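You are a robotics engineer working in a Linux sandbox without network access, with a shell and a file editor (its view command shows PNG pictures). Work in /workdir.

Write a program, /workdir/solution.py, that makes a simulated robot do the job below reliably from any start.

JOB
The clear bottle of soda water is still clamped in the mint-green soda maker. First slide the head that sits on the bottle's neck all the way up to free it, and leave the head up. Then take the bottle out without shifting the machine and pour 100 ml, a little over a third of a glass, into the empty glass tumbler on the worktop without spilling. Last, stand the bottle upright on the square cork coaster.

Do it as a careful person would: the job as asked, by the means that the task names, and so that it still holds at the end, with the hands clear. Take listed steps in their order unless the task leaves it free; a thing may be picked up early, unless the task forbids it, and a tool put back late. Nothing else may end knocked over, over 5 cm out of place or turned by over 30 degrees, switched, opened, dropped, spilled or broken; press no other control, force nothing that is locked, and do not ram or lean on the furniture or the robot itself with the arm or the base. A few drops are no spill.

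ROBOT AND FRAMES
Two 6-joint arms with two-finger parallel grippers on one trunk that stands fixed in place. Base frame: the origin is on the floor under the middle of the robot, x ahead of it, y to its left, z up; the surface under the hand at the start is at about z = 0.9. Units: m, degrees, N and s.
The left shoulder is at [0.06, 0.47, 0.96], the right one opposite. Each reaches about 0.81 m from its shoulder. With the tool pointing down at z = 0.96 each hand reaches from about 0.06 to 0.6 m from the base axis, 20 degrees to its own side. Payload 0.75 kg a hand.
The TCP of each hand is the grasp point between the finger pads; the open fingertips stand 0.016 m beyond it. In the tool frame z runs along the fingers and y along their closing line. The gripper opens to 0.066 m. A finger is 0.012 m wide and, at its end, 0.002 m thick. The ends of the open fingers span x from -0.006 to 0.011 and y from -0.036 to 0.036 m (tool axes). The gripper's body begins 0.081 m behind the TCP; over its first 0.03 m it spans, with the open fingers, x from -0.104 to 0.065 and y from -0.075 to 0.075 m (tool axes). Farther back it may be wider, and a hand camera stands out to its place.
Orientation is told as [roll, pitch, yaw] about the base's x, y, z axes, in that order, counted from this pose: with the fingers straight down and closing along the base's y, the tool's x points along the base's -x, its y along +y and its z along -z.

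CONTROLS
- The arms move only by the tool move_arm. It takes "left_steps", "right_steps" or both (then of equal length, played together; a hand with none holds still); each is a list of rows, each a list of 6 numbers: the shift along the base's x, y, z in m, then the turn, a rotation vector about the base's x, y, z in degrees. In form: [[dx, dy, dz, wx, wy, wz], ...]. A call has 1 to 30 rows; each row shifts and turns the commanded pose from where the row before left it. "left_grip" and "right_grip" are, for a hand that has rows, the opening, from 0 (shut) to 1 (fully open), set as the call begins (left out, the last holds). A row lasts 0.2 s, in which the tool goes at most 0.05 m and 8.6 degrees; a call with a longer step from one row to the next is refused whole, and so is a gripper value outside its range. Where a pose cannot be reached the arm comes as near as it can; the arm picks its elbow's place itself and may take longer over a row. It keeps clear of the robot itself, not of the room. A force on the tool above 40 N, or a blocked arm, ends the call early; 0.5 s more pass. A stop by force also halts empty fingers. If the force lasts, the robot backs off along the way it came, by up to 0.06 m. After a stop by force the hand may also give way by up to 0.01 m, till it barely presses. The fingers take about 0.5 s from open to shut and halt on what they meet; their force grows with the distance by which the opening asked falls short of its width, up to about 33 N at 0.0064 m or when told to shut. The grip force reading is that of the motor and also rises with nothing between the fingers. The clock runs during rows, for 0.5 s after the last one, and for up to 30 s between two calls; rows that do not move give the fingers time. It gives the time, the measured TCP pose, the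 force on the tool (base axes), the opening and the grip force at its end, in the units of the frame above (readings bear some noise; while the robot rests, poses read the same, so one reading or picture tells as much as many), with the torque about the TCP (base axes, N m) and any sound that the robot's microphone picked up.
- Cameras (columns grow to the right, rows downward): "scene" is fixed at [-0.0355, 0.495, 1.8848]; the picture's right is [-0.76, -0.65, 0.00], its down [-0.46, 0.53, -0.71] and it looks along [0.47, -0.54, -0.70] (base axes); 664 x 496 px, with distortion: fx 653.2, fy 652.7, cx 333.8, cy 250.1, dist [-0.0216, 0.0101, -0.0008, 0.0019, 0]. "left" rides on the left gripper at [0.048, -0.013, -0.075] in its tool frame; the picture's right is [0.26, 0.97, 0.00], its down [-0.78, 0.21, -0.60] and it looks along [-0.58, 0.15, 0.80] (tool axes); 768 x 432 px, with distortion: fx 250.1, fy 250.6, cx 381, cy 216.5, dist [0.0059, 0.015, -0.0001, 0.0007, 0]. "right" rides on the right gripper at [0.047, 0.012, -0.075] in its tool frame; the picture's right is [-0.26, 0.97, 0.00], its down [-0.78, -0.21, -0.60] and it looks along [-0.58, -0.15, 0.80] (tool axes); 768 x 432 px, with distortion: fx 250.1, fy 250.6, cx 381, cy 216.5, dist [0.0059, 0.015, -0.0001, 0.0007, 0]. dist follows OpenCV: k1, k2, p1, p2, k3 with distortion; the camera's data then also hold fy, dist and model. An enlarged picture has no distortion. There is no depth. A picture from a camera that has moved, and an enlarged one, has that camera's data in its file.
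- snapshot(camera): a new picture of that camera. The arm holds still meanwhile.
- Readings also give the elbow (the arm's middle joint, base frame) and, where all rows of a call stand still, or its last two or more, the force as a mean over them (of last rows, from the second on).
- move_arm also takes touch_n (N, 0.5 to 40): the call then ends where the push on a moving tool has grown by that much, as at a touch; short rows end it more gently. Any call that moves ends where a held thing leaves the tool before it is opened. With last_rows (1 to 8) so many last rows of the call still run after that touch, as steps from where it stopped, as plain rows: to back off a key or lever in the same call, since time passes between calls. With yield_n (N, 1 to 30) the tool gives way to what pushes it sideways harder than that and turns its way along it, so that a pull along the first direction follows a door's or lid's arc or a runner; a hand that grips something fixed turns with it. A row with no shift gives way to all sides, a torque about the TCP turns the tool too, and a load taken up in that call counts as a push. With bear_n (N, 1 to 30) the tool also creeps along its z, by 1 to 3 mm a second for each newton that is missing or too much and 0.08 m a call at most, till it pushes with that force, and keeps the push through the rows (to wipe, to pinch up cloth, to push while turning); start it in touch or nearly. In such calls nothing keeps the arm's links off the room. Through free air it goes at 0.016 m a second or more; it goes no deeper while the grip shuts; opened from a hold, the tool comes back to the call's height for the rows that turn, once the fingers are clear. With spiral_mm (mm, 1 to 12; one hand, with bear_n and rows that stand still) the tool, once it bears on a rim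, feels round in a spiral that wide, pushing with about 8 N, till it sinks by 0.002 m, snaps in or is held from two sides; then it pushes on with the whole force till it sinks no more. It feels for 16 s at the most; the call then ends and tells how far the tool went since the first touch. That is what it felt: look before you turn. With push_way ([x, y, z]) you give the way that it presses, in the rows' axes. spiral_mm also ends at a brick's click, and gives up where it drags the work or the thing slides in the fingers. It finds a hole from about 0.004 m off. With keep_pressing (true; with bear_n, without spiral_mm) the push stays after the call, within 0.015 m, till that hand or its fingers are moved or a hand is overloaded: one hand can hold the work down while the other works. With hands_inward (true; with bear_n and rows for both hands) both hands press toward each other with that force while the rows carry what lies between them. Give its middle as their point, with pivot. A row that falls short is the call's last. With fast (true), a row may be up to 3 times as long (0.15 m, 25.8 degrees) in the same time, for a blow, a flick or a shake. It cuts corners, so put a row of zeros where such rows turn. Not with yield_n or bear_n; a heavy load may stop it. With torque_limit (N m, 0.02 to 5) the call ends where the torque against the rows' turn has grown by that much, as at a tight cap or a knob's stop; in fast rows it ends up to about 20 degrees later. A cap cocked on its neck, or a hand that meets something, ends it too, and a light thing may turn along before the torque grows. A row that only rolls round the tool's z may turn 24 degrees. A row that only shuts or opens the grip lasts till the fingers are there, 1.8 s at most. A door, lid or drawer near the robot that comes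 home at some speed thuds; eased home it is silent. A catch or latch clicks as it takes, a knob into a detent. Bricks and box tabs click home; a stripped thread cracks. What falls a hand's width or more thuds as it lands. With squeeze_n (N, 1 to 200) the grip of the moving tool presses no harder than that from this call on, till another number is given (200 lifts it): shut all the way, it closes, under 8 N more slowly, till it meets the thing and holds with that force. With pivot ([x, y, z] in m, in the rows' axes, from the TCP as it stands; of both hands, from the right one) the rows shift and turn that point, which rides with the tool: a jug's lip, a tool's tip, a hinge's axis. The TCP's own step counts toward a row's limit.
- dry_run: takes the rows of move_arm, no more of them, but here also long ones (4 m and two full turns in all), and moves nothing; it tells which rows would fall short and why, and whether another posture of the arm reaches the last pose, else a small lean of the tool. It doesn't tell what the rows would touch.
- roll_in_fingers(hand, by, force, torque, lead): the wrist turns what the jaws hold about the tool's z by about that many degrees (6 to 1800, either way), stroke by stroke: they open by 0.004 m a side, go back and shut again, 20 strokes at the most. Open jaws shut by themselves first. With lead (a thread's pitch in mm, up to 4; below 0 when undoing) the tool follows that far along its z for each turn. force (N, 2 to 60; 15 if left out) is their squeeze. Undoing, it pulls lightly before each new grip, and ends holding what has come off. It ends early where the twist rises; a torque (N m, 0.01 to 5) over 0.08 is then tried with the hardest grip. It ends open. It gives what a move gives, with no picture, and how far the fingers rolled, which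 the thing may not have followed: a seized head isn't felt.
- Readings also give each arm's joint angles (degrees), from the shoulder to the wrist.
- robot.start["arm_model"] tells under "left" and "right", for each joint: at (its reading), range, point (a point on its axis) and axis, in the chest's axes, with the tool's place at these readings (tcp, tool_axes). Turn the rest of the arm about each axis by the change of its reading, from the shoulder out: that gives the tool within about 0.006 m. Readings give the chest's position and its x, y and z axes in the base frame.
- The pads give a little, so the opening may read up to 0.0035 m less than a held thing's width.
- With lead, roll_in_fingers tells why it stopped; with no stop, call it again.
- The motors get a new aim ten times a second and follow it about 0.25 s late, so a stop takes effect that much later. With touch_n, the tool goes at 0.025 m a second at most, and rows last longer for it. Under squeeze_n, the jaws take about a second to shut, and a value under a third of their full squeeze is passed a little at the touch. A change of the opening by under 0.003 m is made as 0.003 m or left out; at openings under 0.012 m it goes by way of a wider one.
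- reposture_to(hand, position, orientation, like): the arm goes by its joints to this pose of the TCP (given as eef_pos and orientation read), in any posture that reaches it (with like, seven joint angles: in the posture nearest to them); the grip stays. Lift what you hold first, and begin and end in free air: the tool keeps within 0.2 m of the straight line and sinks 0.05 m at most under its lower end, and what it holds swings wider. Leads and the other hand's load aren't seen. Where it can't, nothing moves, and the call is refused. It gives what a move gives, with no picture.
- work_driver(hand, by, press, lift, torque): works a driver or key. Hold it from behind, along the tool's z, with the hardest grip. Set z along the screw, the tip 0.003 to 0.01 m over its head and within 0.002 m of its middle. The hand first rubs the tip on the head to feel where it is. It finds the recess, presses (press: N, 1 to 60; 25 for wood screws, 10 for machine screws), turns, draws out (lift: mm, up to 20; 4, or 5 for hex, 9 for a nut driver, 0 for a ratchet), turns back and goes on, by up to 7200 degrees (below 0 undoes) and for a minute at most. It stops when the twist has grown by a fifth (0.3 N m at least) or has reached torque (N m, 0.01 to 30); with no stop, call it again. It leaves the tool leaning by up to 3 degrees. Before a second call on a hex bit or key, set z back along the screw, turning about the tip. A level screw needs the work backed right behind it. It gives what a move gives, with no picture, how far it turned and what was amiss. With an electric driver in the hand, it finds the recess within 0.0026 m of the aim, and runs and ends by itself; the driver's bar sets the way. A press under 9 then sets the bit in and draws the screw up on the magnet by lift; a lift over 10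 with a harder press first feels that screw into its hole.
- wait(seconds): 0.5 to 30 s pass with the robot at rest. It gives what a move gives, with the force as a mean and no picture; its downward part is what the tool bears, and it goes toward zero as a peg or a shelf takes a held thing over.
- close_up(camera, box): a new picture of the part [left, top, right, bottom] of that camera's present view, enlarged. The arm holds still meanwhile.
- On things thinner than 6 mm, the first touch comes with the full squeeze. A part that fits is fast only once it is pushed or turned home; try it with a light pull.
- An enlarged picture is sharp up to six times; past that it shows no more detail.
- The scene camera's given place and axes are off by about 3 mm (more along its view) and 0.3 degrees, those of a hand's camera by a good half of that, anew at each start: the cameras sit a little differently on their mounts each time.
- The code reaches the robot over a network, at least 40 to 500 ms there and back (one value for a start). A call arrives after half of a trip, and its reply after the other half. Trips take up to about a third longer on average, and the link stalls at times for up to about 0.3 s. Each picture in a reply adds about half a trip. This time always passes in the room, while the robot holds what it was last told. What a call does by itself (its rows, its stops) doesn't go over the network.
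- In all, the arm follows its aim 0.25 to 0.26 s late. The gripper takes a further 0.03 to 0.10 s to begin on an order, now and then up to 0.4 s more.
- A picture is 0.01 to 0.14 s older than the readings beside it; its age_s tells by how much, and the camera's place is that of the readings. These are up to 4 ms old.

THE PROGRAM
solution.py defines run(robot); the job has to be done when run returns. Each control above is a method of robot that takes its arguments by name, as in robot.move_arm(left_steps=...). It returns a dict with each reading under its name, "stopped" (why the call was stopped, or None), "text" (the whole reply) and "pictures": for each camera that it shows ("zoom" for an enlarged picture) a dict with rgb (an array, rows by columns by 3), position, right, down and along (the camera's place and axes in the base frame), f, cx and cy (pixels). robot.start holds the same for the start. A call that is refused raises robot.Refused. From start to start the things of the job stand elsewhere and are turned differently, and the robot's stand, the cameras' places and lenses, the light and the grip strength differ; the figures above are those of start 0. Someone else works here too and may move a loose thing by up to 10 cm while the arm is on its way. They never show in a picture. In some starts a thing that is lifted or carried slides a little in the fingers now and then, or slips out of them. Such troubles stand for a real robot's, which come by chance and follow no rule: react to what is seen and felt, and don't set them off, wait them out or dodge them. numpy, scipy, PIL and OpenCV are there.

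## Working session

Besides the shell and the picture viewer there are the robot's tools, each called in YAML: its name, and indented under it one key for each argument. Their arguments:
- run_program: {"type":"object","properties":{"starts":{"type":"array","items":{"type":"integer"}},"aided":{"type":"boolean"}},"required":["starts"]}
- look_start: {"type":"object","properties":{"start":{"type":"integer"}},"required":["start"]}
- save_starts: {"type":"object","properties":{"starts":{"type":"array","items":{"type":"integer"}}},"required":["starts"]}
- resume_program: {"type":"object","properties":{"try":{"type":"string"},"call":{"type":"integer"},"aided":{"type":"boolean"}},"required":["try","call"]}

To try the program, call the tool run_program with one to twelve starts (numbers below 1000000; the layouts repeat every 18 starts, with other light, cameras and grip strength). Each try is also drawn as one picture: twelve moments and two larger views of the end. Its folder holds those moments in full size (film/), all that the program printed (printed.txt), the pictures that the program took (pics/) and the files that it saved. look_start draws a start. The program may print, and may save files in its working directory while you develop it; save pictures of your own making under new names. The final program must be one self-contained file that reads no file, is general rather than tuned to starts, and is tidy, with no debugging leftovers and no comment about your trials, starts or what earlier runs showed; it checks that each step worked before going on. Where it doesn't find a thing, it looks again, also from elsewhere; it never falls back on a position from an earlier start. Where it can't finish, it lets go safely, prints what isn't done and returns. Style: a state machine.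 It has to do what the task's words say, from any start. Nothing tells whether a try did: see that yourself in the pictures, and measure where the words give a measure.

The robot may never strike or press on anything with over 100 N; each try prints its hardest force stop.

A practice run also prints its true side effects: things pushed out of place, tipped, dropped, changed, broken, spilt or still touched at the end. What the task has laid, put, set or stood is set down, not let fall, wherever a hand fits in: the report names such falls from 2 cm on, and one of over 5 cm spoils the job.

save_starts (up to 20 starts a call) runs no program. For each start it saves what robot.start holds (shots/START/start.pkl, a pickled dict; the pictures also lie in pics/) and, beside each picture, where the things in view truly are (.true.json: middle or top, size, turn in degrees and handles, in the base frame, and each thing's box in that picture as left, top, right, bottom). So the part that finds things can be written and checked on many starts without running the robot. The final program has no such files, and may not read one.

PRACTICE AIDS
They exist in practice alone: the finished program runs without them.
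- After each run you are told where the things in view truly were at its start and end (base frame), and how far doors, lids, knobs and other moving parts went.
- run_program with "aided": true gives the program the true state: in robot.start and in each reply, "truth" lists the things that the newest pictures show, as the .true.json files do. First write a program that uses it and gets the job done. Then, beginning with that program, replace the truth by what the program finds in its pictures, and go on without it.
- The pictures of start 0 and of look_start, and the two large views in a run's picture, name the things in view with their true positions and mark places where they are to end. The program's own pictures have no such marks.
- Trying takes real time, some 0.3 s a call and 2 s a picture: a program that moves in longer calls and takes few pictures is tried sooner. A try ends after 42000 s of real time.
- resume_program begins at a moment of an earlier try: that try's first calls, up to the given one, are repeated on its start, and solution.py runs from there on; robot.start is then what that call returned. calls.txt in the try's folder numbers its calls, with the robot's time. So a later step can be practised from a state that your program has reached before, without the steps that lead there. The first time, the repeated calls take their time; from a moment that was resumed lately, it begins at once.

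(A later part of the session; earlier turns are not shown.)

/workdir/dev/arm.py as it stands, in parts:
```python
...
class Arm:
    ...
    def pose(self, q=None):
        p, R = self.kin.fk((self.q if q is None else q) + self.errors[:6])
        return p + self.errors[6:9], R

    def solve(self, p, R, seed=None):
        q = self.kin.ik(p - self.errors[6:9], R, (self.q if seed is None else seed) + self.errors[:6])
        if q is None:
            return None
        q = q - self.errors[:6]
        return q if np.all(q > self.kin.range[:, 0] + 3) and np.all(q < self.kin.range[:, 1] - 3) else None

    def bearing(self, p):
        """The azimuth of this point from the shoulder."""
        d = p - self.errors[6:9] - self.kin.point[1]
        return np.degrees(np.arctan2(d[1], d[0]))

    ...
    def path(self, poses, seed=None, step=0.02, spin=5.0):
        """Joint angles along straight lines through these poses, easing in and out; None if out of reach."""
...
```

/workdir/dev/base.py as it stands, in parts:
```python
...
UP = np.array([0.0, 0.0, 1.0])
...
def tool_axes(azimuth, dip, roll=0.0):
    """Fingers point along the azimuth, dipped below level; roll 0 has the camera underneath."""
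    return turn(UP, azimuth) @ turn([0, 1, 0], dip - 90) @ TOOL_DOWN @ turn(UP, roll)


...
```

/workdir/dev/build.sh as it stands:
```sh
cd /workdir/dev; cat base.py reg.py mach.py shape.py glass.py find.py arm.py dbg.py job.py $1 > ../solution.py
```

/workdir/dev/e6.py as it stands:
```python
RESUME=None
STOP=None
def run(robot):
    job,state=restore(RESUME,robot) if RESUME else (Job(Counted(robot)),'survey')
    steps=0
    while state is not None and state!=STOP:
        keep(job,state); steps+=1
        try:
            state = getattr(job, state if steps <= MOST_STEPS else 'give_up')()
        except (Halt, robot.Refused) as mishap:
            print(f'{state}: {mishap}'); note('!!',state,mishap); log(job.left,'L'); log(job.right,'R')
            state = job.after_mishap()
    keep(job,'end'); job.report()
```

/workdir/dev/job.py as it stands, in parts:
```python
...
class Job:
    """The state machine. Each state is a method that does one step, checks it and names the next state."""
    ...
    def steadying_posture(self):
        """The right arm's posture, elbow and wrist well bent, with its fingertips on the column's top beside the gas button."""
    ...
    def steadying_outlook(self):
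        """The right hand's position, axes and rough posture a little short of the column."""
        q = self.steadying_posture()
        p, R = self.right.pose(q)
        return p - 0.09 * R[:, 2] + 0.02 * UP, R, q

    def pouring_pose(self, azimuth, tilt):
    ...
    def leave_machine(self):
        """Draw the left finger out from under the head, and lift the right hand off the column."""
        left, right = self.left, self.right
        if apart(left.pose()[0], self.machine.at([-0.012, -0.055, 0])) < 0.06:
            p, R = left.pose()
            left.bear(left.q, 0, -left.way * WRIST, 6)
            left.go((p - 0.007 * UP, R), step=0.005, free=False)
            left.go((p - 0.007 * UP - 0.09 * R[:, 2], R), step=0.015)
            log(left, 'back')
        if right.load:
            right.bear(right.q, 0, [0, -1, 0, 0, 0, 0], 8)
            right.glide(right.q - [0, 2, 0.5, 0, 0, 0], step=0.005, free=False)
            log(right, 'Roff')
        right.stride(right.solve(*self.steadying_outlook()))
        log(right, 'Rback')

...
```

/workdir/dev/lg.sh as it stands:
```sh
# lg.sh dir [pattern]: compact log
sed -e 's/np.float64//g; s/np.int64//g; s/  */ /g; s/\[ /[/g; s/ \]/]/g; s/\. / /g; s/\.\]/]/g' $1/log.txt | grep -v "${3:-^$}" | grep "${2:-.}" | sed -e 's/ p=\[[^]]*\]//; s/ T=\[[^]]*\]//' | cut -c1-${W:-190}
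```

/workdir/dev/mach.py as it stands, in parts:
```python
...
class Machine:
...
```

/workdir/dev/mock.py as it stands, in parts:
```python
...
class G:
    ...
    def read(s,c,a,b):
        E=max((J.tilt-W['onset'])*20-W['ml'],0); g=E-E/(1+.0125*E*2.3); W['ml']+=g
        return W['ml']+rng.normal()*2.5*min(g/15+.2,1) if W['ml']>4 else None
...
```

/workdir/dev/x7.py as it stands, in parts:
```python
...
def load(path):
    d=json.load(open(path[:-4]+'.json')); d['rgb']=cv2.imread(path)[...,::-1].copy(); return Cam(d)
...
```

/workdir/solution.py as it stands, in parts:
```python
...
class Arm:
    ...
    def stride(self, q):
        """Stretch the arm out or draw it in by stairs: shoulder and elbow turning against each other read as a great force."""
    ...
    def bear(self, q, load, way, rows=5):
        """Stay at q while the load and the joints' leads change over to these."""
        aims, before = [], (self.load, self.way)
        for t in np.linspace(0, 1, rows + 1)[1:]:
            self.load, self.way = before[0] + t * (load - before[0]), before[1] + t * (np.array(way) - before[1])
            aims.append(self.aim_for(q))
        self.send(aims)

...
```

run_program:
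  starts: [2000,2001,2008,5,2003,2004,7,17]

```text
start 2000: the program ran to its end; ended at 200 s after 111 calls; force stops 2, the hardest at 40 N; side effects: soda bottle is still touched; picture: runs/039_start2000/film.png
truly, at the start (base frame, m): soda maker head middle [0.511, 0.25, 1.139], slid to 0.055 (shut 0.0, open 0.055); soda bottle middle [0.511, 0.265, 1.01], turned 90.0 degrees; tumbler middle [0.428, 0.03, 0.95], turned -2.0 degrees; cork coaster middle [0.389, -0.271, 0.902], turned 58.0 degrees; kitchen scale tare button middle [0.374, 0.355, 0.919], slid to -0.0 (shut 0.0, open 0.002); kitchen scale middle [0.46, 0.41, 0.909], turned -90.0 degrees; sandwich press switch middle [0.529, -0.66, 0.928], turned to -7.0 degrees (shut -7.0, open 7.0); sandwich press plate middle [0.643, -0.55, 0.993], turned to -0.0 degrees (shut 0.0, open 100.0); soda gas button middle [0.511, 0.15, 1.234], slid to -0.0 (shut 0.0, open 0.003); soda maker middle [0.511, 0.215, 1.065], turned -180.0 degrees; stand mixer beater middle [0.55, 0.8, 1.031], turned to 0.0 degrees (shut 0.0, open 180.0); mixer bowl middle [0.55, 0.782, 1.016], turned -90.0 degrees; sandwich press middle [0.666, -0.55, 0.934], turned -90.0 degrees
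truly, at the end (base frame, m): soda maker head middle [0.51, 0.254, 1.194], slid to 0.0 (shut 0.0, open 0.055); soda bottle middle [0.429, -0.077, 1.021], turned 44.0 degrees; tumbler middle [0.428, 0.03, 0.95], turned -2.0 degrees; cork coaster middle [0.389, -0.271, 0.902], turned 58.0 degrees; slow cooker heat dial middle [0.543, -0.1, 0.952], turned to 210.0 degrees (shut 210.0, open 0.0); slow cooker lid middle [0.673, -0.1, 1.105], turned -90.0 degrees; soda maker middle [0.511, 0.219, 1.065], turned -179.0 degrees; soda gas button middle [0.513, 0.154, 1.234], slid to -0.0 (shut 0.0, open 0.003); slow cooker middle [0.673, -0.1, 0.99], turned -90.0 degrees; napkin drawer middle [0.498, 0.19, 0.749], slid to 0.0 (shut 0.0, open 0.35); kitchen scale middle [0.46, 0.413, 0.909], turned -89.0 degrees
truly, parts that move: soda maker head slides from 0 (shut) to 55 (open) mm: 55 at the start, -0 to 55 on the way, 0 at the end; kitchen scale tare button slides from 0 (shut) to 2 (open) mm: -0 at the start, -0 to -0 on the way, -0 at the end; sandwich press switch turns from -7 (shut) to 7 (open) degrees: -7 at the start, -7 to -7 on the way, -7 at the end; sandwich press plate turns from 0 (shut) to 100 (open) degrees: -0 at the start, -0 to -0 on the way, -0 at the end; soda gas button slides from 0 (shut) to 3 (open) mm: -0 at the start, -0 to -0 on the way, -0 at the end; stand mixer beater turns from 0 (shut) to 180 (open) degrees: 0 at the start, 0 to 0 on the way, 0 at the end; slow cooker heat dial turns from 210 (shut) to 0 (open) degrees: 210 at the start, 210 to 210 on the way, 210 at the end; napkin drawer slides from 0 (shut) to 350 (open) mm: 0 at the start, 0 to 0 on the way, 0 at the end
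check_head: the right arm was stopped: stopped in row 3 (right hand): the force on the tool passed its limit at 40 N (the readings are from after the stop); the commanded pose is now the measured one
check_head: the right arm was stopped: stopped in row 3 (right hand): the force on the tool passed its limit at 40 N (the readings are from after the stop); the commanded pose is now the measured one
Not done: the tumbler holds 0 ml instead of 100; the bottle was not seen standing on the coaster.

start 2001: the program ran to its end; ended at 252 s after 134 calls; force stops 0; side effects: soda bottle is still touched; picture: runs/039_start2001/film.png
truly, at the start (base frame, m): soda maker head middle [0.561, 0.25, 1.139], slid to 0.055 (shut 0.0, open 0.055); soda bottle middle [0.561, 0.265, 1.01], turned 90.0 degrees; tumbler middle [0.494, 0.017, 0.95], turned -110.0 degrees; cork coaster middle [0.467, -0.098, 0.902], turned -108.0 degrees; kitchen scale tare button middle [0.424, 0.355, 0.919], slid to -0.0 (shut 0.0, open 0.002); kitchen scale middle [0.51, 0.41, 0.909], turned -90.0 degrees; sandwich press switch middle [0.579, -0.66, 0.928], turned to -7.0 degrees (shut -7.0, open 7.0); soda gas button middle [0.561, 0.15, 1.234], slid to -0.0 (shut 0.0, open 0.003); soda maker middle [0.561, 0.215, 1.065], turned -180.0 degrees; sandwich press plate middle [0.693, -0.55, 0.993], turned to -0.0 degrees (shut 0.0, open 100.0)
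truly, at the end (base frame, m): soda maker head middle [0.562, 0.252, 1.194], slid to 0.0 (shut 0.0, open 0.055); soda bottle middle [0.488, -0.087, 1.015], turned 36.0 degrees; tumbler middle [0.494, 0.017, 0.95], turned -110.0 degrees; cork coaster middle [0.47, -0.095, 0.902], turned -108.0 degrees; slow cooker heat dial middle [0.593, -0.1, 0.952], turned to 210.0 degrees (shut 210.0, open 0.0); slow cooker lid middle [0.723, -0.1, 1.105], turned -90.0 degrees; soda maker middle [0.562, 0.216, 1.065], turned -180.0 degrees; slow cooker middle [0.723, -0.1, 0.99], turned -90.0 degrees; kitchen scale tare button middle [0.424, 0.356, 0.919], slid to -0.0 (shut 0.0, open 0.002); soda gas button middle [0.562, 0.151, 1.234], slid to -0.0 (shut 0.0, open 0.003); napkin drawer middle [0.548, 0.19, 0.749], slid to 0.0 (shut 0.0, open 0.35); kitchen scale middle [0.51, 0.411, 0.909], turned -90.0 degrees
truly, parts that move: soda maker head slides from 0 (shut) to 55 (open) mm: 55 at the start, -0 to 55 on the way, 0 at the end; kitchen scale tare button slides from 0 (shut) to 2 (open) mm: -0 at the start, -0 to -0 on the way, -0 at the end; sandwich press switch turns from -7 (shut) to 7 (open) degrees: -7 at the start, -7 to -7 on the way, -7 at the end; soda gas button slides from 0 (shut) to 3 (open) mm: -0 at the start, -0 to -0 on the way, -0 at the end; sandwich press plate turns from 0 (shut) to 100 (open) degrees: -0 at the start, -0 to -0 on the way, -0 at the end; slow cooker heat dial turns from 210 (shut) to 0 (open) degrees: 210 at the start, 210 to 210 on the way, 210 at the end; napkin drawer slides from 0 (shut) to 350 (open) mm: 0 at the start, 0 to 0 on the way, 0 at the end
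aim: the right arm was stopped: stopped in row 16 (right hand): the held thing left the tool; the commanded pose is now the measured one
Not done: the tumbler holds 0 ml instead of 100; the bottle was not seen standing on the coaster.

start 2008: the program ran to its end; ended at 220 s after 101 calls; force stops 0; side effects: soda bottle is still touched; picture: runs/039_start2008/film.png
truly, at the start (base frame, m): soda maker head middle [0.561, 0.25, 1.139], slid to 0.055 (shut 0.0, open 0.055); soda bottle middle [0.561, 0.265, 1.01], turned 90.0 degrees; tumbler middle [0.441, 0.06, 0.95], turned -120.0 degrees; cork coaster middle [0.484, -0.124, 0.902], turned 131.0 degrees; kitchen scale middle [0.51, 0.41, 0.909], turned -90.0 degrees; sandwich press switch middle [0.579, -0.66, 0.928], turned to -7.0 degrees (shut -7.0, open 7.0); soda gas button middle [0.561, 0.15, 1.234], slid to -0.0 (shut 0.0, open 0.003); soda maker middle [0.561, 0.215, 1.065], turned -180.0 degrees; sandwich press plate middle [0.693, -0.55, 0.993], turned to -0.0 degrees (shut 0.0, open 100.0)
truly, at the end (base frame, m): soda maker head middle [0.56, 0.255, 1.194], slid to 0.0 (shut 0.0, open 0.055); soda bottle middle [0.439, -0.047, 1.013], turned 46.0 degrees; tumbler middle [0.441, 0.06, 0.95], turned -120.0 degrees; cork coaster middle [0.484, -0.124, 0.902], turned 131.0 degrees; slow cooker heat dial middle [0.593, -0.1, 0.952], turned to 210.0 degrees (shut 210.0, open 0.0); soda maker middle [0.561, 0.22, 1.065], turned -179.0 degrees; soda gas button middle [0.563, 0.155, 1.234], slid to -0.0 (shut 0.0, open 0.003); slow cooker lid middle [0.723, -0.1, 1.105], turned -90.0 degrees; slow cooker middle [0.723, -0.1, 0.99], turned -90.0 degrees; kitchen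 scale middle [0.51, 0.414, 0.909], turned -89.0 degrees; napkin drawer middle [0.548, 0.19, 0.749], slid to 0.0 (shut 0.0, open 0.35)
truly, parts that move: soda maker head slides from 0 (shut) to 55 (open) mm: 55 at the start, -0 to 55 on the way, 0 at the end; sandwich press switch turns from -7 (shut) to 7 (open) degrees: -7 at the start, -7 to -7 on the way, -7 at the end; soda gas button slides from 0 (shut) to 3 (open) mm: -0 at the start, -0 to -0 on the way, -0 at the end; sandwich press plate turns from 0 (shut) to 100 (open) degrees: -0 at the start, -0 to -0 on the way, -0 at the end; slow cooker heat dial turns from 210 (shut) to 0 (open) degrees: 210 at the start, 210 to 210 on the way, 210 at the end; kitchen scale tare button slides from 0 (shut) to 2 (open) mm: -0 at the start, -0 to -0 on the way, -0 at the end; napkin drawer slides from 0 (shut) to 350 (open) mm: 0 at the start, 0 to 0 on the way, 0 at the end
Not done: the tumbler holds 0 ml instead of 100; the bottle was not seen standing on the coaster.

start 5: the program ran to its end; ended at 232 s after 115 calls; force stops 0; side effects: soda bottle is still touched; picture: runs/039_start5/film.png
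truly, at the start (base frame, m): soda maker head middle [0.511, 0.15, 1.139], slid to 0.055 (shut 0.0, open 0.055); soda bottle middle [0.511, 0.165, 1.01], turned 90.0 degrees; tumbler middle [0.38, 0.014, 0.95], turned 108.0 degrees; cork coaster middle [0.355, -0.21, 0.902], turned 174.0 degrees; kitchen scale tare button middle [0.374, 0.255, 0.919], slid to -0.0 (shut 0.0, open 0.002); kitchen scale middle [0.46, 0.31, 0.909], turned -90.0 degrees; stand mixer beater middle [0.55, 0.7, 1.031], turned to 0.0 degrees (shut 0.0, open 180.0); mixer bowl middle [0.55, 0.682, 1.016], turned -90.0 degrees; stand mixer head middle [0.631, 0.7, 1.186], turned to -0.0 degrees (shut 0.0, open 50.0); slow cooker heat dial middle [0.543, -0.2, 0.952], turned to 210.0 degrees (shut 210.0, open 0.0); sandwich press plate middle [0.643, -0.65, 0.993], turned to -0.0 degrees (shut 0.0, open 100.0); sandwich press switch middle [0.529, -0.76, 0.928], turned to -7.0 degrees (shut -7.0, open 7.0)
truly, at the end (base frame, m): soda maker head middle [0.511, 0.152, 1.194], slid to 0.0001 (shut 0.0, open 0.055); soda bottle middle [0.381, -0.096, 1.011], turned 46.0 degrees; tumbler middle [0.38, 0.014, 0.95], turned 108.0 degrees; cork coaster middle [0.355, -0.21, 0.902], turned 174.0 degrees; soda maker middle [0.512, 0.116, 1.065], turned -180.0 degrees; kitchen scale tare button middle [0.374, 0.256, 0.919], slid to -0.0 (shut 0.0, open 0.002); slow cooker heat dial middle [0.543, -0.2, 0.952], turned to 210.0 degrees (shut 210.0, open 0.0); soda gas button middle [0.512, 0.051, 1.234], slid to -0.0 (shut 0.0, open 0.003); slow cooker lid middle [0.673, -0.2, 1.105], turned -90.0 degrees; kitchen scale middle [0.46, 0.311, 0.909], turned -90.0 degrees; slow cooker middle [0.673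, -0.2, 0.99], turned -90.0 degrees; napkin drawer middle [0.498, 0.09, 0.749], slid to 0.0 (shut 0.0, open 0.35)
truly, parts that move: soda maker head slides from 0 (shut) to 55 (open) mm: 55 at the start, -0 to 55 on the way, 0.1 at the end; kitchen scale tare button slides from 0 (shut) to 2 (open) mm: -0 at the start, -0 to -0 on the way, -0 at the end; stand mixer beater turns from 0 (shut) to 180 (open) degrees: 0 at the start, 0 to 0 on the way, 0 at the end; stand mixer head turns from 0 (shut) to 50 (open) degrees: -0 at the start, -0 to -0 on the way, -0 at the end; slow cooker heat dial turns from 210 (shut) to 0 (open) degrees: 210 at the start, 210 to 210 on the way, 210 at the end; sandwich press plate turns from 0 (shut) to 100 (open) degrees: -0 at the start, -0 to -0 on the way, -0 at the end; sandwich press switch turns from -7 (shut) to 7 (open) degrees: -7 at the start, -7 to -7 on the way, -7 at the end; soda gas button slides from 0 (shut) to 3 (open) mm: -0 at the start, -0 to -0 on the way, -0 at the end
Not done: the tumbler holds 0 ml instead of 100; the bottle was not seen standing on the coaster.

start 2003: the program ran to its end; ended at 173 s after 92 calls; force stops 0; side effects: soda bottle is still touched; soda bottle does not stay where it was left; picture: runs/039_start2003/film.png
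truly, at the start (base frame, m): soda maker head middle [0.511, 0.15, 1.139], slid to 0.055 (shut 0.0, open 0.055); soda bottle middle [0.511, 0.165, 1.01], turned 90.0 degrees; tumbler middle [0.38, 0.014, 0.95], turned 108.0 degrees; cork coaster middle [0.355, -0.21, 0.902], turned 174.0 degrees; kitchen scale tare button middle [0.374, 0.255, 0.919], slid to -0.0 (shut 0.0, open 0.002); kitchen scale middle [0.46, 0.31, 0.909], turned -90.0 degrees; stand mixer beater middle [0.55, 0.7, 1.031], turned to 0.0 degrees (shut 0.0, open 180.0); mixer bowl middle [0.55, 0.682, 1.016], turned -90.0 degrees; stand mixer head middle [0.631, 0.7, 1.186], turned to -0.0 degrees (shut 0.0, open 50.0); sandwich press plate middle [0.643, -0.65, 0.993], turned to -0.0 degrees (shut 0.0, open 100.0); sandwich press switch middle [0.529, -0.76, 0.928], turned to -7.0 degrees (shut -7.0, open 7.0)
truly, at the end (base frame, m): soda maker head middle [0.511, 0.153, 1.194], slid to 0.0 (shut 0.0, open 0.055); soda bottle middle [0.38, -0.097, 1.015], turned 49.0 degrees; tumbler middle [0.38, 0.014, 0.95], turned 108.0 degrees; cork coaster middle [0.355, -0.21, 0.902], turned 174.0 degrees; soda maker middle [0.511, 0.118, 1.065], turned -179.0 degrees; kitchen scale tare button middle [0.375, 0.256, 0.919], slid to -0.0 (shut 0.0, open 0.002); slow cooker heat dial middle [0.543, -0.2, 0.952], turned to 210.0 degrees (shut 210.0, open 0.0); soda gas button middle [0.512, 0.053, 1.234], slid to -0.0 (shut 0.0, open 0.003); slow cooker lid middle [0.673, -0.2, 1.105], turned -90.0 degrees; kitchen scale middle [0.46, 0.312, 0.909], turned -89.0 degrees; slow cooker middle [0.673, -0.2, 0.99], turned -90.0 degrees; napkin drawer middle [0.498, 0.09, 0.749], slid to 0.0 (shut 0.0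, open 0.35)
truly, parts that move: soda maker head slides from 0 (shut) to 55 (open) mm: 55 at the start, -0 to 55 on the way, 0 at the end; kitchen scale tare button slides from 0 (shut) to 2 (open) mm: -0 at the start, -0 to -0 on the way, -0 at the end; stand mixer beater turns from 0 (shut) to 180 (open) degrees: 0 at the start, 0 to 0 on the way, 0 at the end; stand mixer head turns from 0 (shut) to 50 (open) degrees: -0 at the start, -0 to -0 on the way, -0 at the end; sandwich press plate turns from 0 (shut) to 100 (open) degrees: -0 at the start, -0 to -0 on the way, -0 at the end; sandwich press switch turns from -7 (shut) to 7 (open) degrees: -7 at the start, -7 to -7 on the way, -7 at the end; soda gas button slides from 0 (shut) to 3 (open) mm: -0 at the start, -0 to -0 on the way, -0 at the end; slow cooker heat dial turns from 210 (shut) to 0 (open) degrees: 210 at the start, 210 to 210 on the way, 210 at the end
Not done: the tumbler holds 0 ml instead of 100; the bottle was not seen standing on the coaster.

start 2004: the program ran to its end; ended at 212 s after 116 calls; force stops 0; side effects: soda bottle is still touched; picture: runs/039_start2004/film.png
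truly, at the start (base frame, m): soda maker head middle [0.561, 0.25, 1.139], slid to 0.055 (shut 0.0, open 0.055); soda bottle middle [0.561, 0.265, 1.01], turned 90.0 degrees; tumbler middle [0.431, 0.015, 0.95], turned -2.0 degrees; cork coaster middle [0.486, -0.134, 0.902], turned 55.0 degrees; kitchen scale middle [0.51, 0.41, 0.909], turned -90.0 degrees; sandwich press switch middle [0.579, -0.66, 0.928], turned to -7.0 degrees (shut -7.0, open 7.0); soda gas button middle [0.561, 0.15, 1.234], slid to -0.0 (shut 0.0, open 0.003); soda maker middle [0.561, 0.215, 1.065], turned -180.0 degrees; sandwich press plate middle [0.693, -0.55, 0.993], turned to -0.0 degrees (shut 0.0, open 100.0)
truly, at the end (base frame, m): soda maker head middle [0.563, 0.253, 1.194], slid to 0.0 (shut 0.0, open 0.055); soda bottle middle [0.433, -0.091, 1.018], turned 40.0 degrees; tumbler middle [0.431, 0.015, 0.95], turned -2.0 degrees; cork coaster middle [0.486, -0.134, 0.902], turned 55.0 degrees; slow cooker heat dial middle [0.593, -0.1, 0.952], turned to 210.0 degrees (shut 210.0, open 0.0); soda maker middle [0.563, 0.218, 1.065], turned -180.0 degrees; slow cooker lid middle [0.723, -0.1, 1.105], turned -90.0 degrees; kitchen scale tare button middle [0.424, 0.358, 0.919], slid to -0.0 (shut 0.0, open 0.002); soda gas button middle [0.563, 0.153, 1.234], slid to -0.0 (shut 0.0, open 0.003); slow cooker middle [0.723, -0.1, 0.99], turned -90.0 degrees; napkin drawer middle [0.548, 0.19, 0.749], slid to 0.0 (shut 0.0, open 0.35); kitchen scale middle [0.51, 0.413, 0.909], turned -90.0 degrees
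truly, parts that move: soda maker head slides from 0 (shut) to 55 (open) mm: 55 at the start, -0 to 55 on the way, 0 at the end; sandwich press switch turns from -7 (shut) to 7 (open) degrees: -7 at the start, -7 to -7 on the way, -7 at the end; soda gas button slides from 0 (shut) to 3 (open) mm: -0 at the start, -0 to -0 on the way, -0 at the end; sandwich press plate turns from 0 (shut) to 100 (open) degrees: -0 at the start, -0 to -0 on the way, -0 at the end; kitchen scale tare button slides from 0 (shut) to 2 (open) mm: -0 at the start, -0 to -0 on the way, -0 at the end; slow cooker heat dial turns from 210 (shut) to 0 (open) degrees: 210 at the start, 210 to 210 on the way, 210 at the end; napkin drawer slides from 0 (shut) to 350 (open) mm: 0 at the start, 0 to 0 on the way, 0 at the end
Not done: the tumbler holds 0 ml instead of 100; the bottle was not seen standing on the coaster.

start 7: the program ran to its end; ended at 218 s after 105 calls; force stops 0; side effects: soda bottle is still touched; picture: runs/039_start7/film.png
truly, at the start (base frame, m): soda maker head middle [0.561, 0.25, 1.139], slid to 0.055 (shut 0.0, open 0.055); soda bottle middle [0.561, 0.265, 1.01], turned 90.0 degrees; tumbler middle [0.517, -0.046, 0.95], turned -148.0 degrees; cork coaster middle [0.476, -0.201, 0.902], turned -36.0 degrees; kitchen scale middle [0.51, 0.41, 0.909], turned -90.0 degrees; sandwich press switch middle [0.579, -0.66, 0.928], turned to -7.0 degrees (shut -7.0, open 7.0); soda gas button middle [0.561, 0.15, 1.234], slid to -0.0 (shut 0.0, open 0.003); soda maker middle [0.561, 0.215, 1.065], turned -180.0 degrees; sandwich press plate middle [0.693, -0.55, 0.993], turned to -0.0 degrees (shut 0.0, open 100.0)
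truly, at the end (base frame, m): soda maker head middle [0.562, 0.251, 1.194], slid to 0.0 (shut 0.0, open 0.055); soda bottle middle [0.517, -0.149, 1.015], turned 46.0 degrees; tumbler middle [0.517, -0.046, 0.95], turned -148.0 degrees; cork coaster middle [0.476, -0.201, 0.902], turned -36.0 degrees; slow cooker heat dial middle [0.593, -0.1, 0.952], turned to 210.0 degrees (shut 210.0, open 0.0); slow cooker lid middle [0.723, -0.1, 1.105], turned -90.0 degrees; soda maker middle [0.562, 0.216, 1.065], turned -180.0 degrees; slow cooker middle [0.723, -0.1, 0.99], turned -90.0 degrees; soda gas button middle [0.562, 0.151, 1.234], slid to -0.0 (shut 0.0, open 0.003); napkin drawer middle [0.548, 0.19, 0.749], slid to 0.0 (shut 0.0, open 0.35); kitchen scale middle [0.51, 0.411, 0.909], turned -90.0 degrees; slow cooker plug middle [0.936, -0.2, 1.101], turned -90.0 degrees; slow cooker cord middle [0.906, -0.174, 0.953]; slow cooker wall switch middle [0.937, -0.231, 1.126], turned to 18.0 degrees (shut 0.0, open 18.0)
truly, parts that move: soda maker head slides from 0 (shut) to 55 (open) mm: 55 at the start, -0 to 55 on the way, 0 at the end; sandwich press switch turns from -7 (shut) to 7 (open) degrees: -7 at the start, -7 to -7 on the way, -7 at the end; soda gas button slides from 0 (shut) to 3 (open) mm: -0 at the start, -0 to -0 on the way, -0 at the end; sandwich press plate turns from 0 (shut) to 100 (open) degrees: -0 at the start, -0 to -0 on the way, -0 at the end; slow cooker heat dial turns from 210 (shut) to 0 (open) degrees: 210 at the start, 210 to 210 on the way, 210 at the end; kitchen scale tare button slides from 0 (shut) to 2 (open) mm: -0 at the start, -0 to -0 on the way, -0 at the end; napkin drawer slides from 0 (shut) to 350 (open) mm: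 0 at the start, 0 to 0 on the way, 0 at the end; slow cooker wall switch turns from 0 (shut) to 18 (open) degrees: 18 at the start, 18 to 18 on the way, 18 at the end
check_head: the right arm fell short
Not done: the tumbler holds 0 ml instead of 100; the bottle was not seen standing on the coaster.

start 17: the program ran to its end; ended at 245 s after 130 calls; force stops 0; side effects: soda bottle is still touched; picture: runs/039_start17/film.png
truly, at the start (base frame, m): soda maker head middle [0.511, 0.15, 1.139], slid to 0.055 (shut 0.0, open 0.055); soda bottle middle [0.511, 0.165, 1.01], turned 90.0 degrees; tumbler middle [0.444, -0.067, 0.95], turned -105.0 degrees; cork coaster middle [0.385, -0.319, 0.902], turned -139.0 degrees; kitchen scale tare button middle [0.374, 0.255, 0.919], slid to -0.0 (shut 0.0, open 0.002); kitchen scale middle [0.46, 0.31, 0.909], turned -90.0 degrees; stand mixer beater middle [0.55, 0.7, 1.031], turned to 0.0 degrees (shut 0.0, open 180.0); mixer bowl middle [0.55, 0.682, 1.016], turned -90.0 degrees; stand mixer head middle [0.631, 0.7, 1.186], turned to -0.0 degrees (shut 0.0, open 50.0); slow cooker heat dial middle [0.543, -0.2, 0.952], turned to 210.0 degrees (shut 210.0, open 0.0); sandwich press plate middle [0.643, -0.65, 0.993], turned to -0.0 degrees (shut 0.0, open 100.0)
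truly, at the end (base frame, m): soda maker head middle [0.511, 0.15, 1.194], slid to 0.0001 (shut 0.0, open 0.055); soda bottle middle [0.442, -0.17, 1.017], turned 51.0 degrees; tumbler middle [0.444, -0.067, 0.95], turned -105.0 degrees; cork coaster middle [0.385, -0.319, 0.902], turned -139.0 degrees; slow cooker heat dial middle [0.543, -0.2, 0.952], turned to 210.0 degrees (shut 210.0, open 0.0); slow cooker lid middle [0.673, -0.2, 1.105], turned -90.0 degrees; soda maker middle [0.512, 0.115, 1.065], turned -179.0 degrees; kitchen scale tare button middle [0.374, 0.255, 0.919], slid to -0.0 (shut 0.0, open 0.002); soda gas button middle [0.512, 0.05, 1.234], slid to -0.0 (shut 0.0, open 0.003); slow cooker middle [0.673, -0.2, 0.99], turned -90.0 degrees; napkin drawer middle [0.498, 0.09, 0.749], slid to 0.0 (shut 0.0, open 0.35); kitchen scale middle [0.46, 0.31, 0.909], turned -90.0 degrees
truly, parts that move: soda maker head slides from 0 (shut) to 55 (open) mm: 55 at the start, -0 to 55 on the way, 0.1 at the end; kitchen scale tare button slides from 0 (shut) to 2 (open) mm: -0 at the start, -0 to -0 on the way, -0 at the end; stand mixer beater turns from 0 (shut) to 180 (open) degrees: 0 at the start, 0 to 0 on the way, 0 at the end; stand mixer head turns from 0 (shut) to 50 (open) degrees: -0 at the start, -0 to -0 on the way, -0 at the end; slow cooker heat dial turns from 210 (shut) to 0 (open) degrees: 210 at the start, 210 to 210 on the way, 210 at the end; sandwich press plate turns from 0 (shut) to 100 (open) degrees: -0 at the start, -0 to -0 on the way, -0 at the end; soda gas button slides from 0 (shut) to 3 (open) mm: -0 at the start, -0 to -0 on the way, -0 at the end; napkin drawer slides from 0 (shut) to 350 (open) mm: 0 at the start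, 0 to 0 on the way, 0 at the end
take_out: the left arm was stopped: stopped in row 7 (left hand): the held thing left the tool; the commanded pose is now the measured one
Not done: the tumbler holds 0 ml instead of 100; the bottle was not seen standing on the coaster.
```

```bash
cd /workdir && for s in 2001 2008 5 2003 2004 17; do echo "--- $s"; W=200 sh dev/lg.sh runs/039_start$s 'mouth\|!!\|== p\|== a\|== t' | sed -e 's/ call.*//; s/the commanded.*//; s/mouth /m/; s/\] \(0\.[0-9]*\) \[[^]]*\]/] \1/' | tr '\n' ';' | cut -c1-1100; echo; done; for s in 7 2000; do W=140 sh dev/lg.sh runs/039_start$s '^R\|!!' | sed -e 's/ gap=[^ ]*//; s/ rot=\[[^]]*\]//' | cut -c1-100; done
```

```text
--- 2001
== take_out;m[11.1 1.5 1.9] 0.37 0.0316;m[13.6 0.8 -2.1] 0.33 0.0316;m[11.7 2.5 4.6] 0.33 0.0316;== park;m[10.3 1.8 2.9] 0.37 0.0316;m[12.2 2.2 -3] 0.51 0.0312;== pick_up;m[12.4 0.9 7.5] 0.42 0.0335;m[13 1.6 6.3] 0.41 0.0335;== aim;!! aim the right arm was stopped: stopped in row 16 (right hand): the held thing left the tool; ;== pick_up;m[10.7 0.2 0.1] 0.48 0.0308;m[13.4 1 0.7] 0.48 0.0308;m[13.9 0.5 0.7] 0.43 0.0308;== aim;m[13.3 0.2 0.4] 0.5 0.0308;

--- 2008
== take_out;m[12.7 -0.1 2.3] 0.44 0.0318;m[13.1 0.8 2.2] 0.57 0.0318;== park;m[12 -0.2 -1.4] 0.5 0.0312;m[11.8 0.1 -0.5] 0.61 0.0312;== pick_up;m[11.7 -0.3 5.5] 0.45 0.0321;m[12.1 -1 4.7] 0.37 0.0321;== aim;m[11.6 -0.7 -0.6] 0.51 0.0312;

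--- 5
== take_out;m[9.5 1.3 3.1] 0.5 0.0313;m[11.1 1.7 4] 0.47 0.0317;m[11.6 1.2 3.6] 0.44 0.0315;m[12.5 1.6 3.2] 0.39 0.0315;== park;m[11.1 1.2 3.4] 0.46 0.0313;m[11.3 1.3 3.8] 0.55 0.0313;== pick_up;m[10.4 0.8 7.3] 0.33 0.0338;m[12.7 2.4 6.4] 0.28 0.034;m[13.4 1.5 7.6] 0.33 0.034;== aim;m[9.3 1.1 10.6] 0.35 0.0338;

--- 2003
== take_out;m[12.7 -0.3 0.6] 0.44 0.0317;m[11.9 0.4 1.2] 0.42 0.0317;== park;m[11.7 -0.1 1.4] 0.48 0.0317;m[12.4 0.1 1] 0.59 0.0317;== pick_up;m[10 -0.7 6] 0.4 0.0326;m[14.4 -0.2 7.5] 0.32 0.0338;m[12.1 -1.1 11.9] 0.4 0.0338;== aim;m[13.7 0.1 7.1] 0.48 0.0338;

--- 2004
== take_out;m[13.4 0.6 2.3] 0.48 0.0316;m[13.9 1.3 2.5] 0.54 0.0316;== park;m[14.1 1.3 1.8] 0.52 0.0316;m[13.8 1.4 2.6] 0.48 0.0316;== pick_up;m[15.8 0.5 3.7] 0.36 0.0328;m[12.1 -0.3 8.2] 0.32 0.0328;m[12.9 -0.5 7] 0.33 0.0328;== aim;m[12.9 -1 7.1] 0.5 0.0328;

--- 17
== take_out;m[12.7 1.5 1.4] 0.52 0.031;!! take_out the left arm was stopped: stopped in row 7 (left hand): the held thing left the tool; ;== take_out;m[15.8 1.4 1] 0.53 0.0334;m[11.9 1.1 1.1] 0.51 0.0308;m[5.7 1.1 -0.5] 0.48 0.0294;m[12.7 2.1 5.2] 0.42 0.0318;m[13.6 1.6 4.7] 0.46 0.0318;== park;m[12.4 1.2 4.2] 0.54 0.0318;m[13 2.3 4.1] 0.48 0.0317;== pick_up;m[13.3 1.5 4.5] 0.41 0.0325;m[11.6 0.8 6.1] 0.43 0.0324;== aim;m[11.9 0.6 5.4] 0.54 0.0324;

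Rabove: t=61.8 err=[0.2 -1.9 2.9] q=[52 47 22 -1 11 167] F=[-11 -16 -6]
Ron: t=64.3 err=[-2.6 -2.8 10.8] q=[52 48 23 -0 10 167] F=[9 11 14]
Rpress: t=67.0 err=[-3.3 -2.4 10.8] q=[52 48 24 1 10 166] F=[-3 -4 13]
Roff: t=103.3 q=[52 45 25 9 8 158] F=[3 2 -6]
!! check_head the right arm fell short
R: t=114.1 q=[52 30 40 28 -0 139] F=[3 -2 2]
Rback: t=125.1 q=[52 22 70 -5 -9 172] F=[2 2 7]
Rabove: t=52.4 err=[-3.1 0.7 4.9] q=[54 35 38 2 18 163] F=[3 6 10]
Rabove: t=54.8 err=[1.1 0.5 0.5] q=[54 36 37 1 18 165] F=[3 2 6]
Ron: t=57.0 err=[-3.3 -1.6 6.4] q=[54 36 38 1 17 164] F=[-2 -4 7]
Rpress: t=59.6 err=[-2.9 -1.1 5.7] q=[54 37 38 1 18 165] F=[-19 -24 -3]
!! check_head the right arm was stopped: stopped in row 3 (right hand): the force on the tool passed
R: t=92.9 q=[54 36 39 2 17 163] F=[12 15 11]
!! check_head the right arm was stopped: stopped in row 3 (right hand): the force on the tool passed
R: t=94.2 q=[54 35 39 2 16 163] F=[-2 -1 0]
Rback: t=106.3 q=[54 14 71 2 8 163] F=[0 -1 4]
```

```bash
cd /workdir && cat > dev/y2.py <<'E'
import sys; sys.path.insert(0,'/workdir'); from solution import *
class Rb: pass
rb=Rb(); rb.start=pickle.load(open('/workdir/shots/0/start.pkl','rb')); J=Job(rb); r=J.right
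for x in (.511,.561):
  for y in (.165,.215,.265):
    J.machine=Machine(x,y,0); q=J.steadying_posture(); p,R=r.pose(q); dip=np.degrees(np.arcsin(-R[2,2])); o=[]
    for d in (dip,dip+6,dip+12,dip+18):
        R1=tool_axes(r.bearing(p),d,166); q1=r.solve(p-0.09*R[:,2]+0.02*UP,R1,q); o.append('%.0f:%s'%(d,q1[[1,2,4]].round()))
    print(x,y,q[[1,2,4]].round(),*o)
E
python3 dev/y2.py
```

```text
0.511 0.165 [21. 52. 37.] 20:[ 4. 65. 40.] 26:[ 8. 56. 52.] 32:[13. 45. 64.] 38:[23. 26. 80.]
0.511 0.215 [28. 44. 32.] 14:[ 9. 66. 30.] 20:[12. 57. 41.] 26:[16. 47. 53.] 32:[23. 31. 68.]
0.511 0.265 [37. 37. 20.] 4:[13. 69. 11.] 10:[15. 63. 22.] 16:[17. 56. 33.] 22:[21. 46. 45.]
0.561 0.165 [28. 43. 35.] 16:[ 9. 63. 34.] 22:[12. 55. 45.] 28:[17. 43. 58.] 34:[27. 22. 75.]
0.561 0.215 [34. 39. 22.] 6:[12. 69. 15.] 12:[14. 63. 25.] 18:[16. 55. 37.] 24:[21. 44. 49.]
0.561 0.265 [47. 26. 11.] -6:[19. 71. -6.] -0:[19. 67.  4.] 6:[20. 62. 14.] 12:[22. 55. 25.]
```

```bash
cd /workdir && python3 - <<'E'
def sub(f,a,b):
    s=open(f).read(); assert s.count(a)==1,(f,a,s.count(a)); open(f,'w').write(s.replace(a,b))
J='dev/job.py'
sub(J,"""        return p - 0.09 * R[:, 2] + 0.02 * UP, R, q
""","""        dip = max(np.degrees(np.arcsin(-R[2, 2])), 10)
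        return p - 0.09 * R[:, 2] + 0.02 * UP, tool_axes(self.right.bearing(p), dip, 166), q
""")
sub(J,"right.bear(right.q, 0, [0, -1, 0, 0, 0, 0], 8)","right.bear(right.q, 0, [0, -1, -1, 0, 0, 0], 8)")
sub(J,"right.q - [0, 2, 0.5, 0, 0, 0]","right.q - [0, 2, 1, 0, 0, 0]")
sub(J,"""            right.stride(right.solve(*self.steadying_outlook()))
""" if False else "        right.stride(right.solve(*self.steadying_outlook()))\n","        right.stride(right.solve(*self.steadying_outlook()))\n")
E
sh dev/build.sh e6.py && python3 dev/mock.py 18 | tail -1; python3 dev/final.py; cp solution.py dev/sol_040.py
```

```text
failed 0
unused def run
undefined set() lines 1557 longest 132
```

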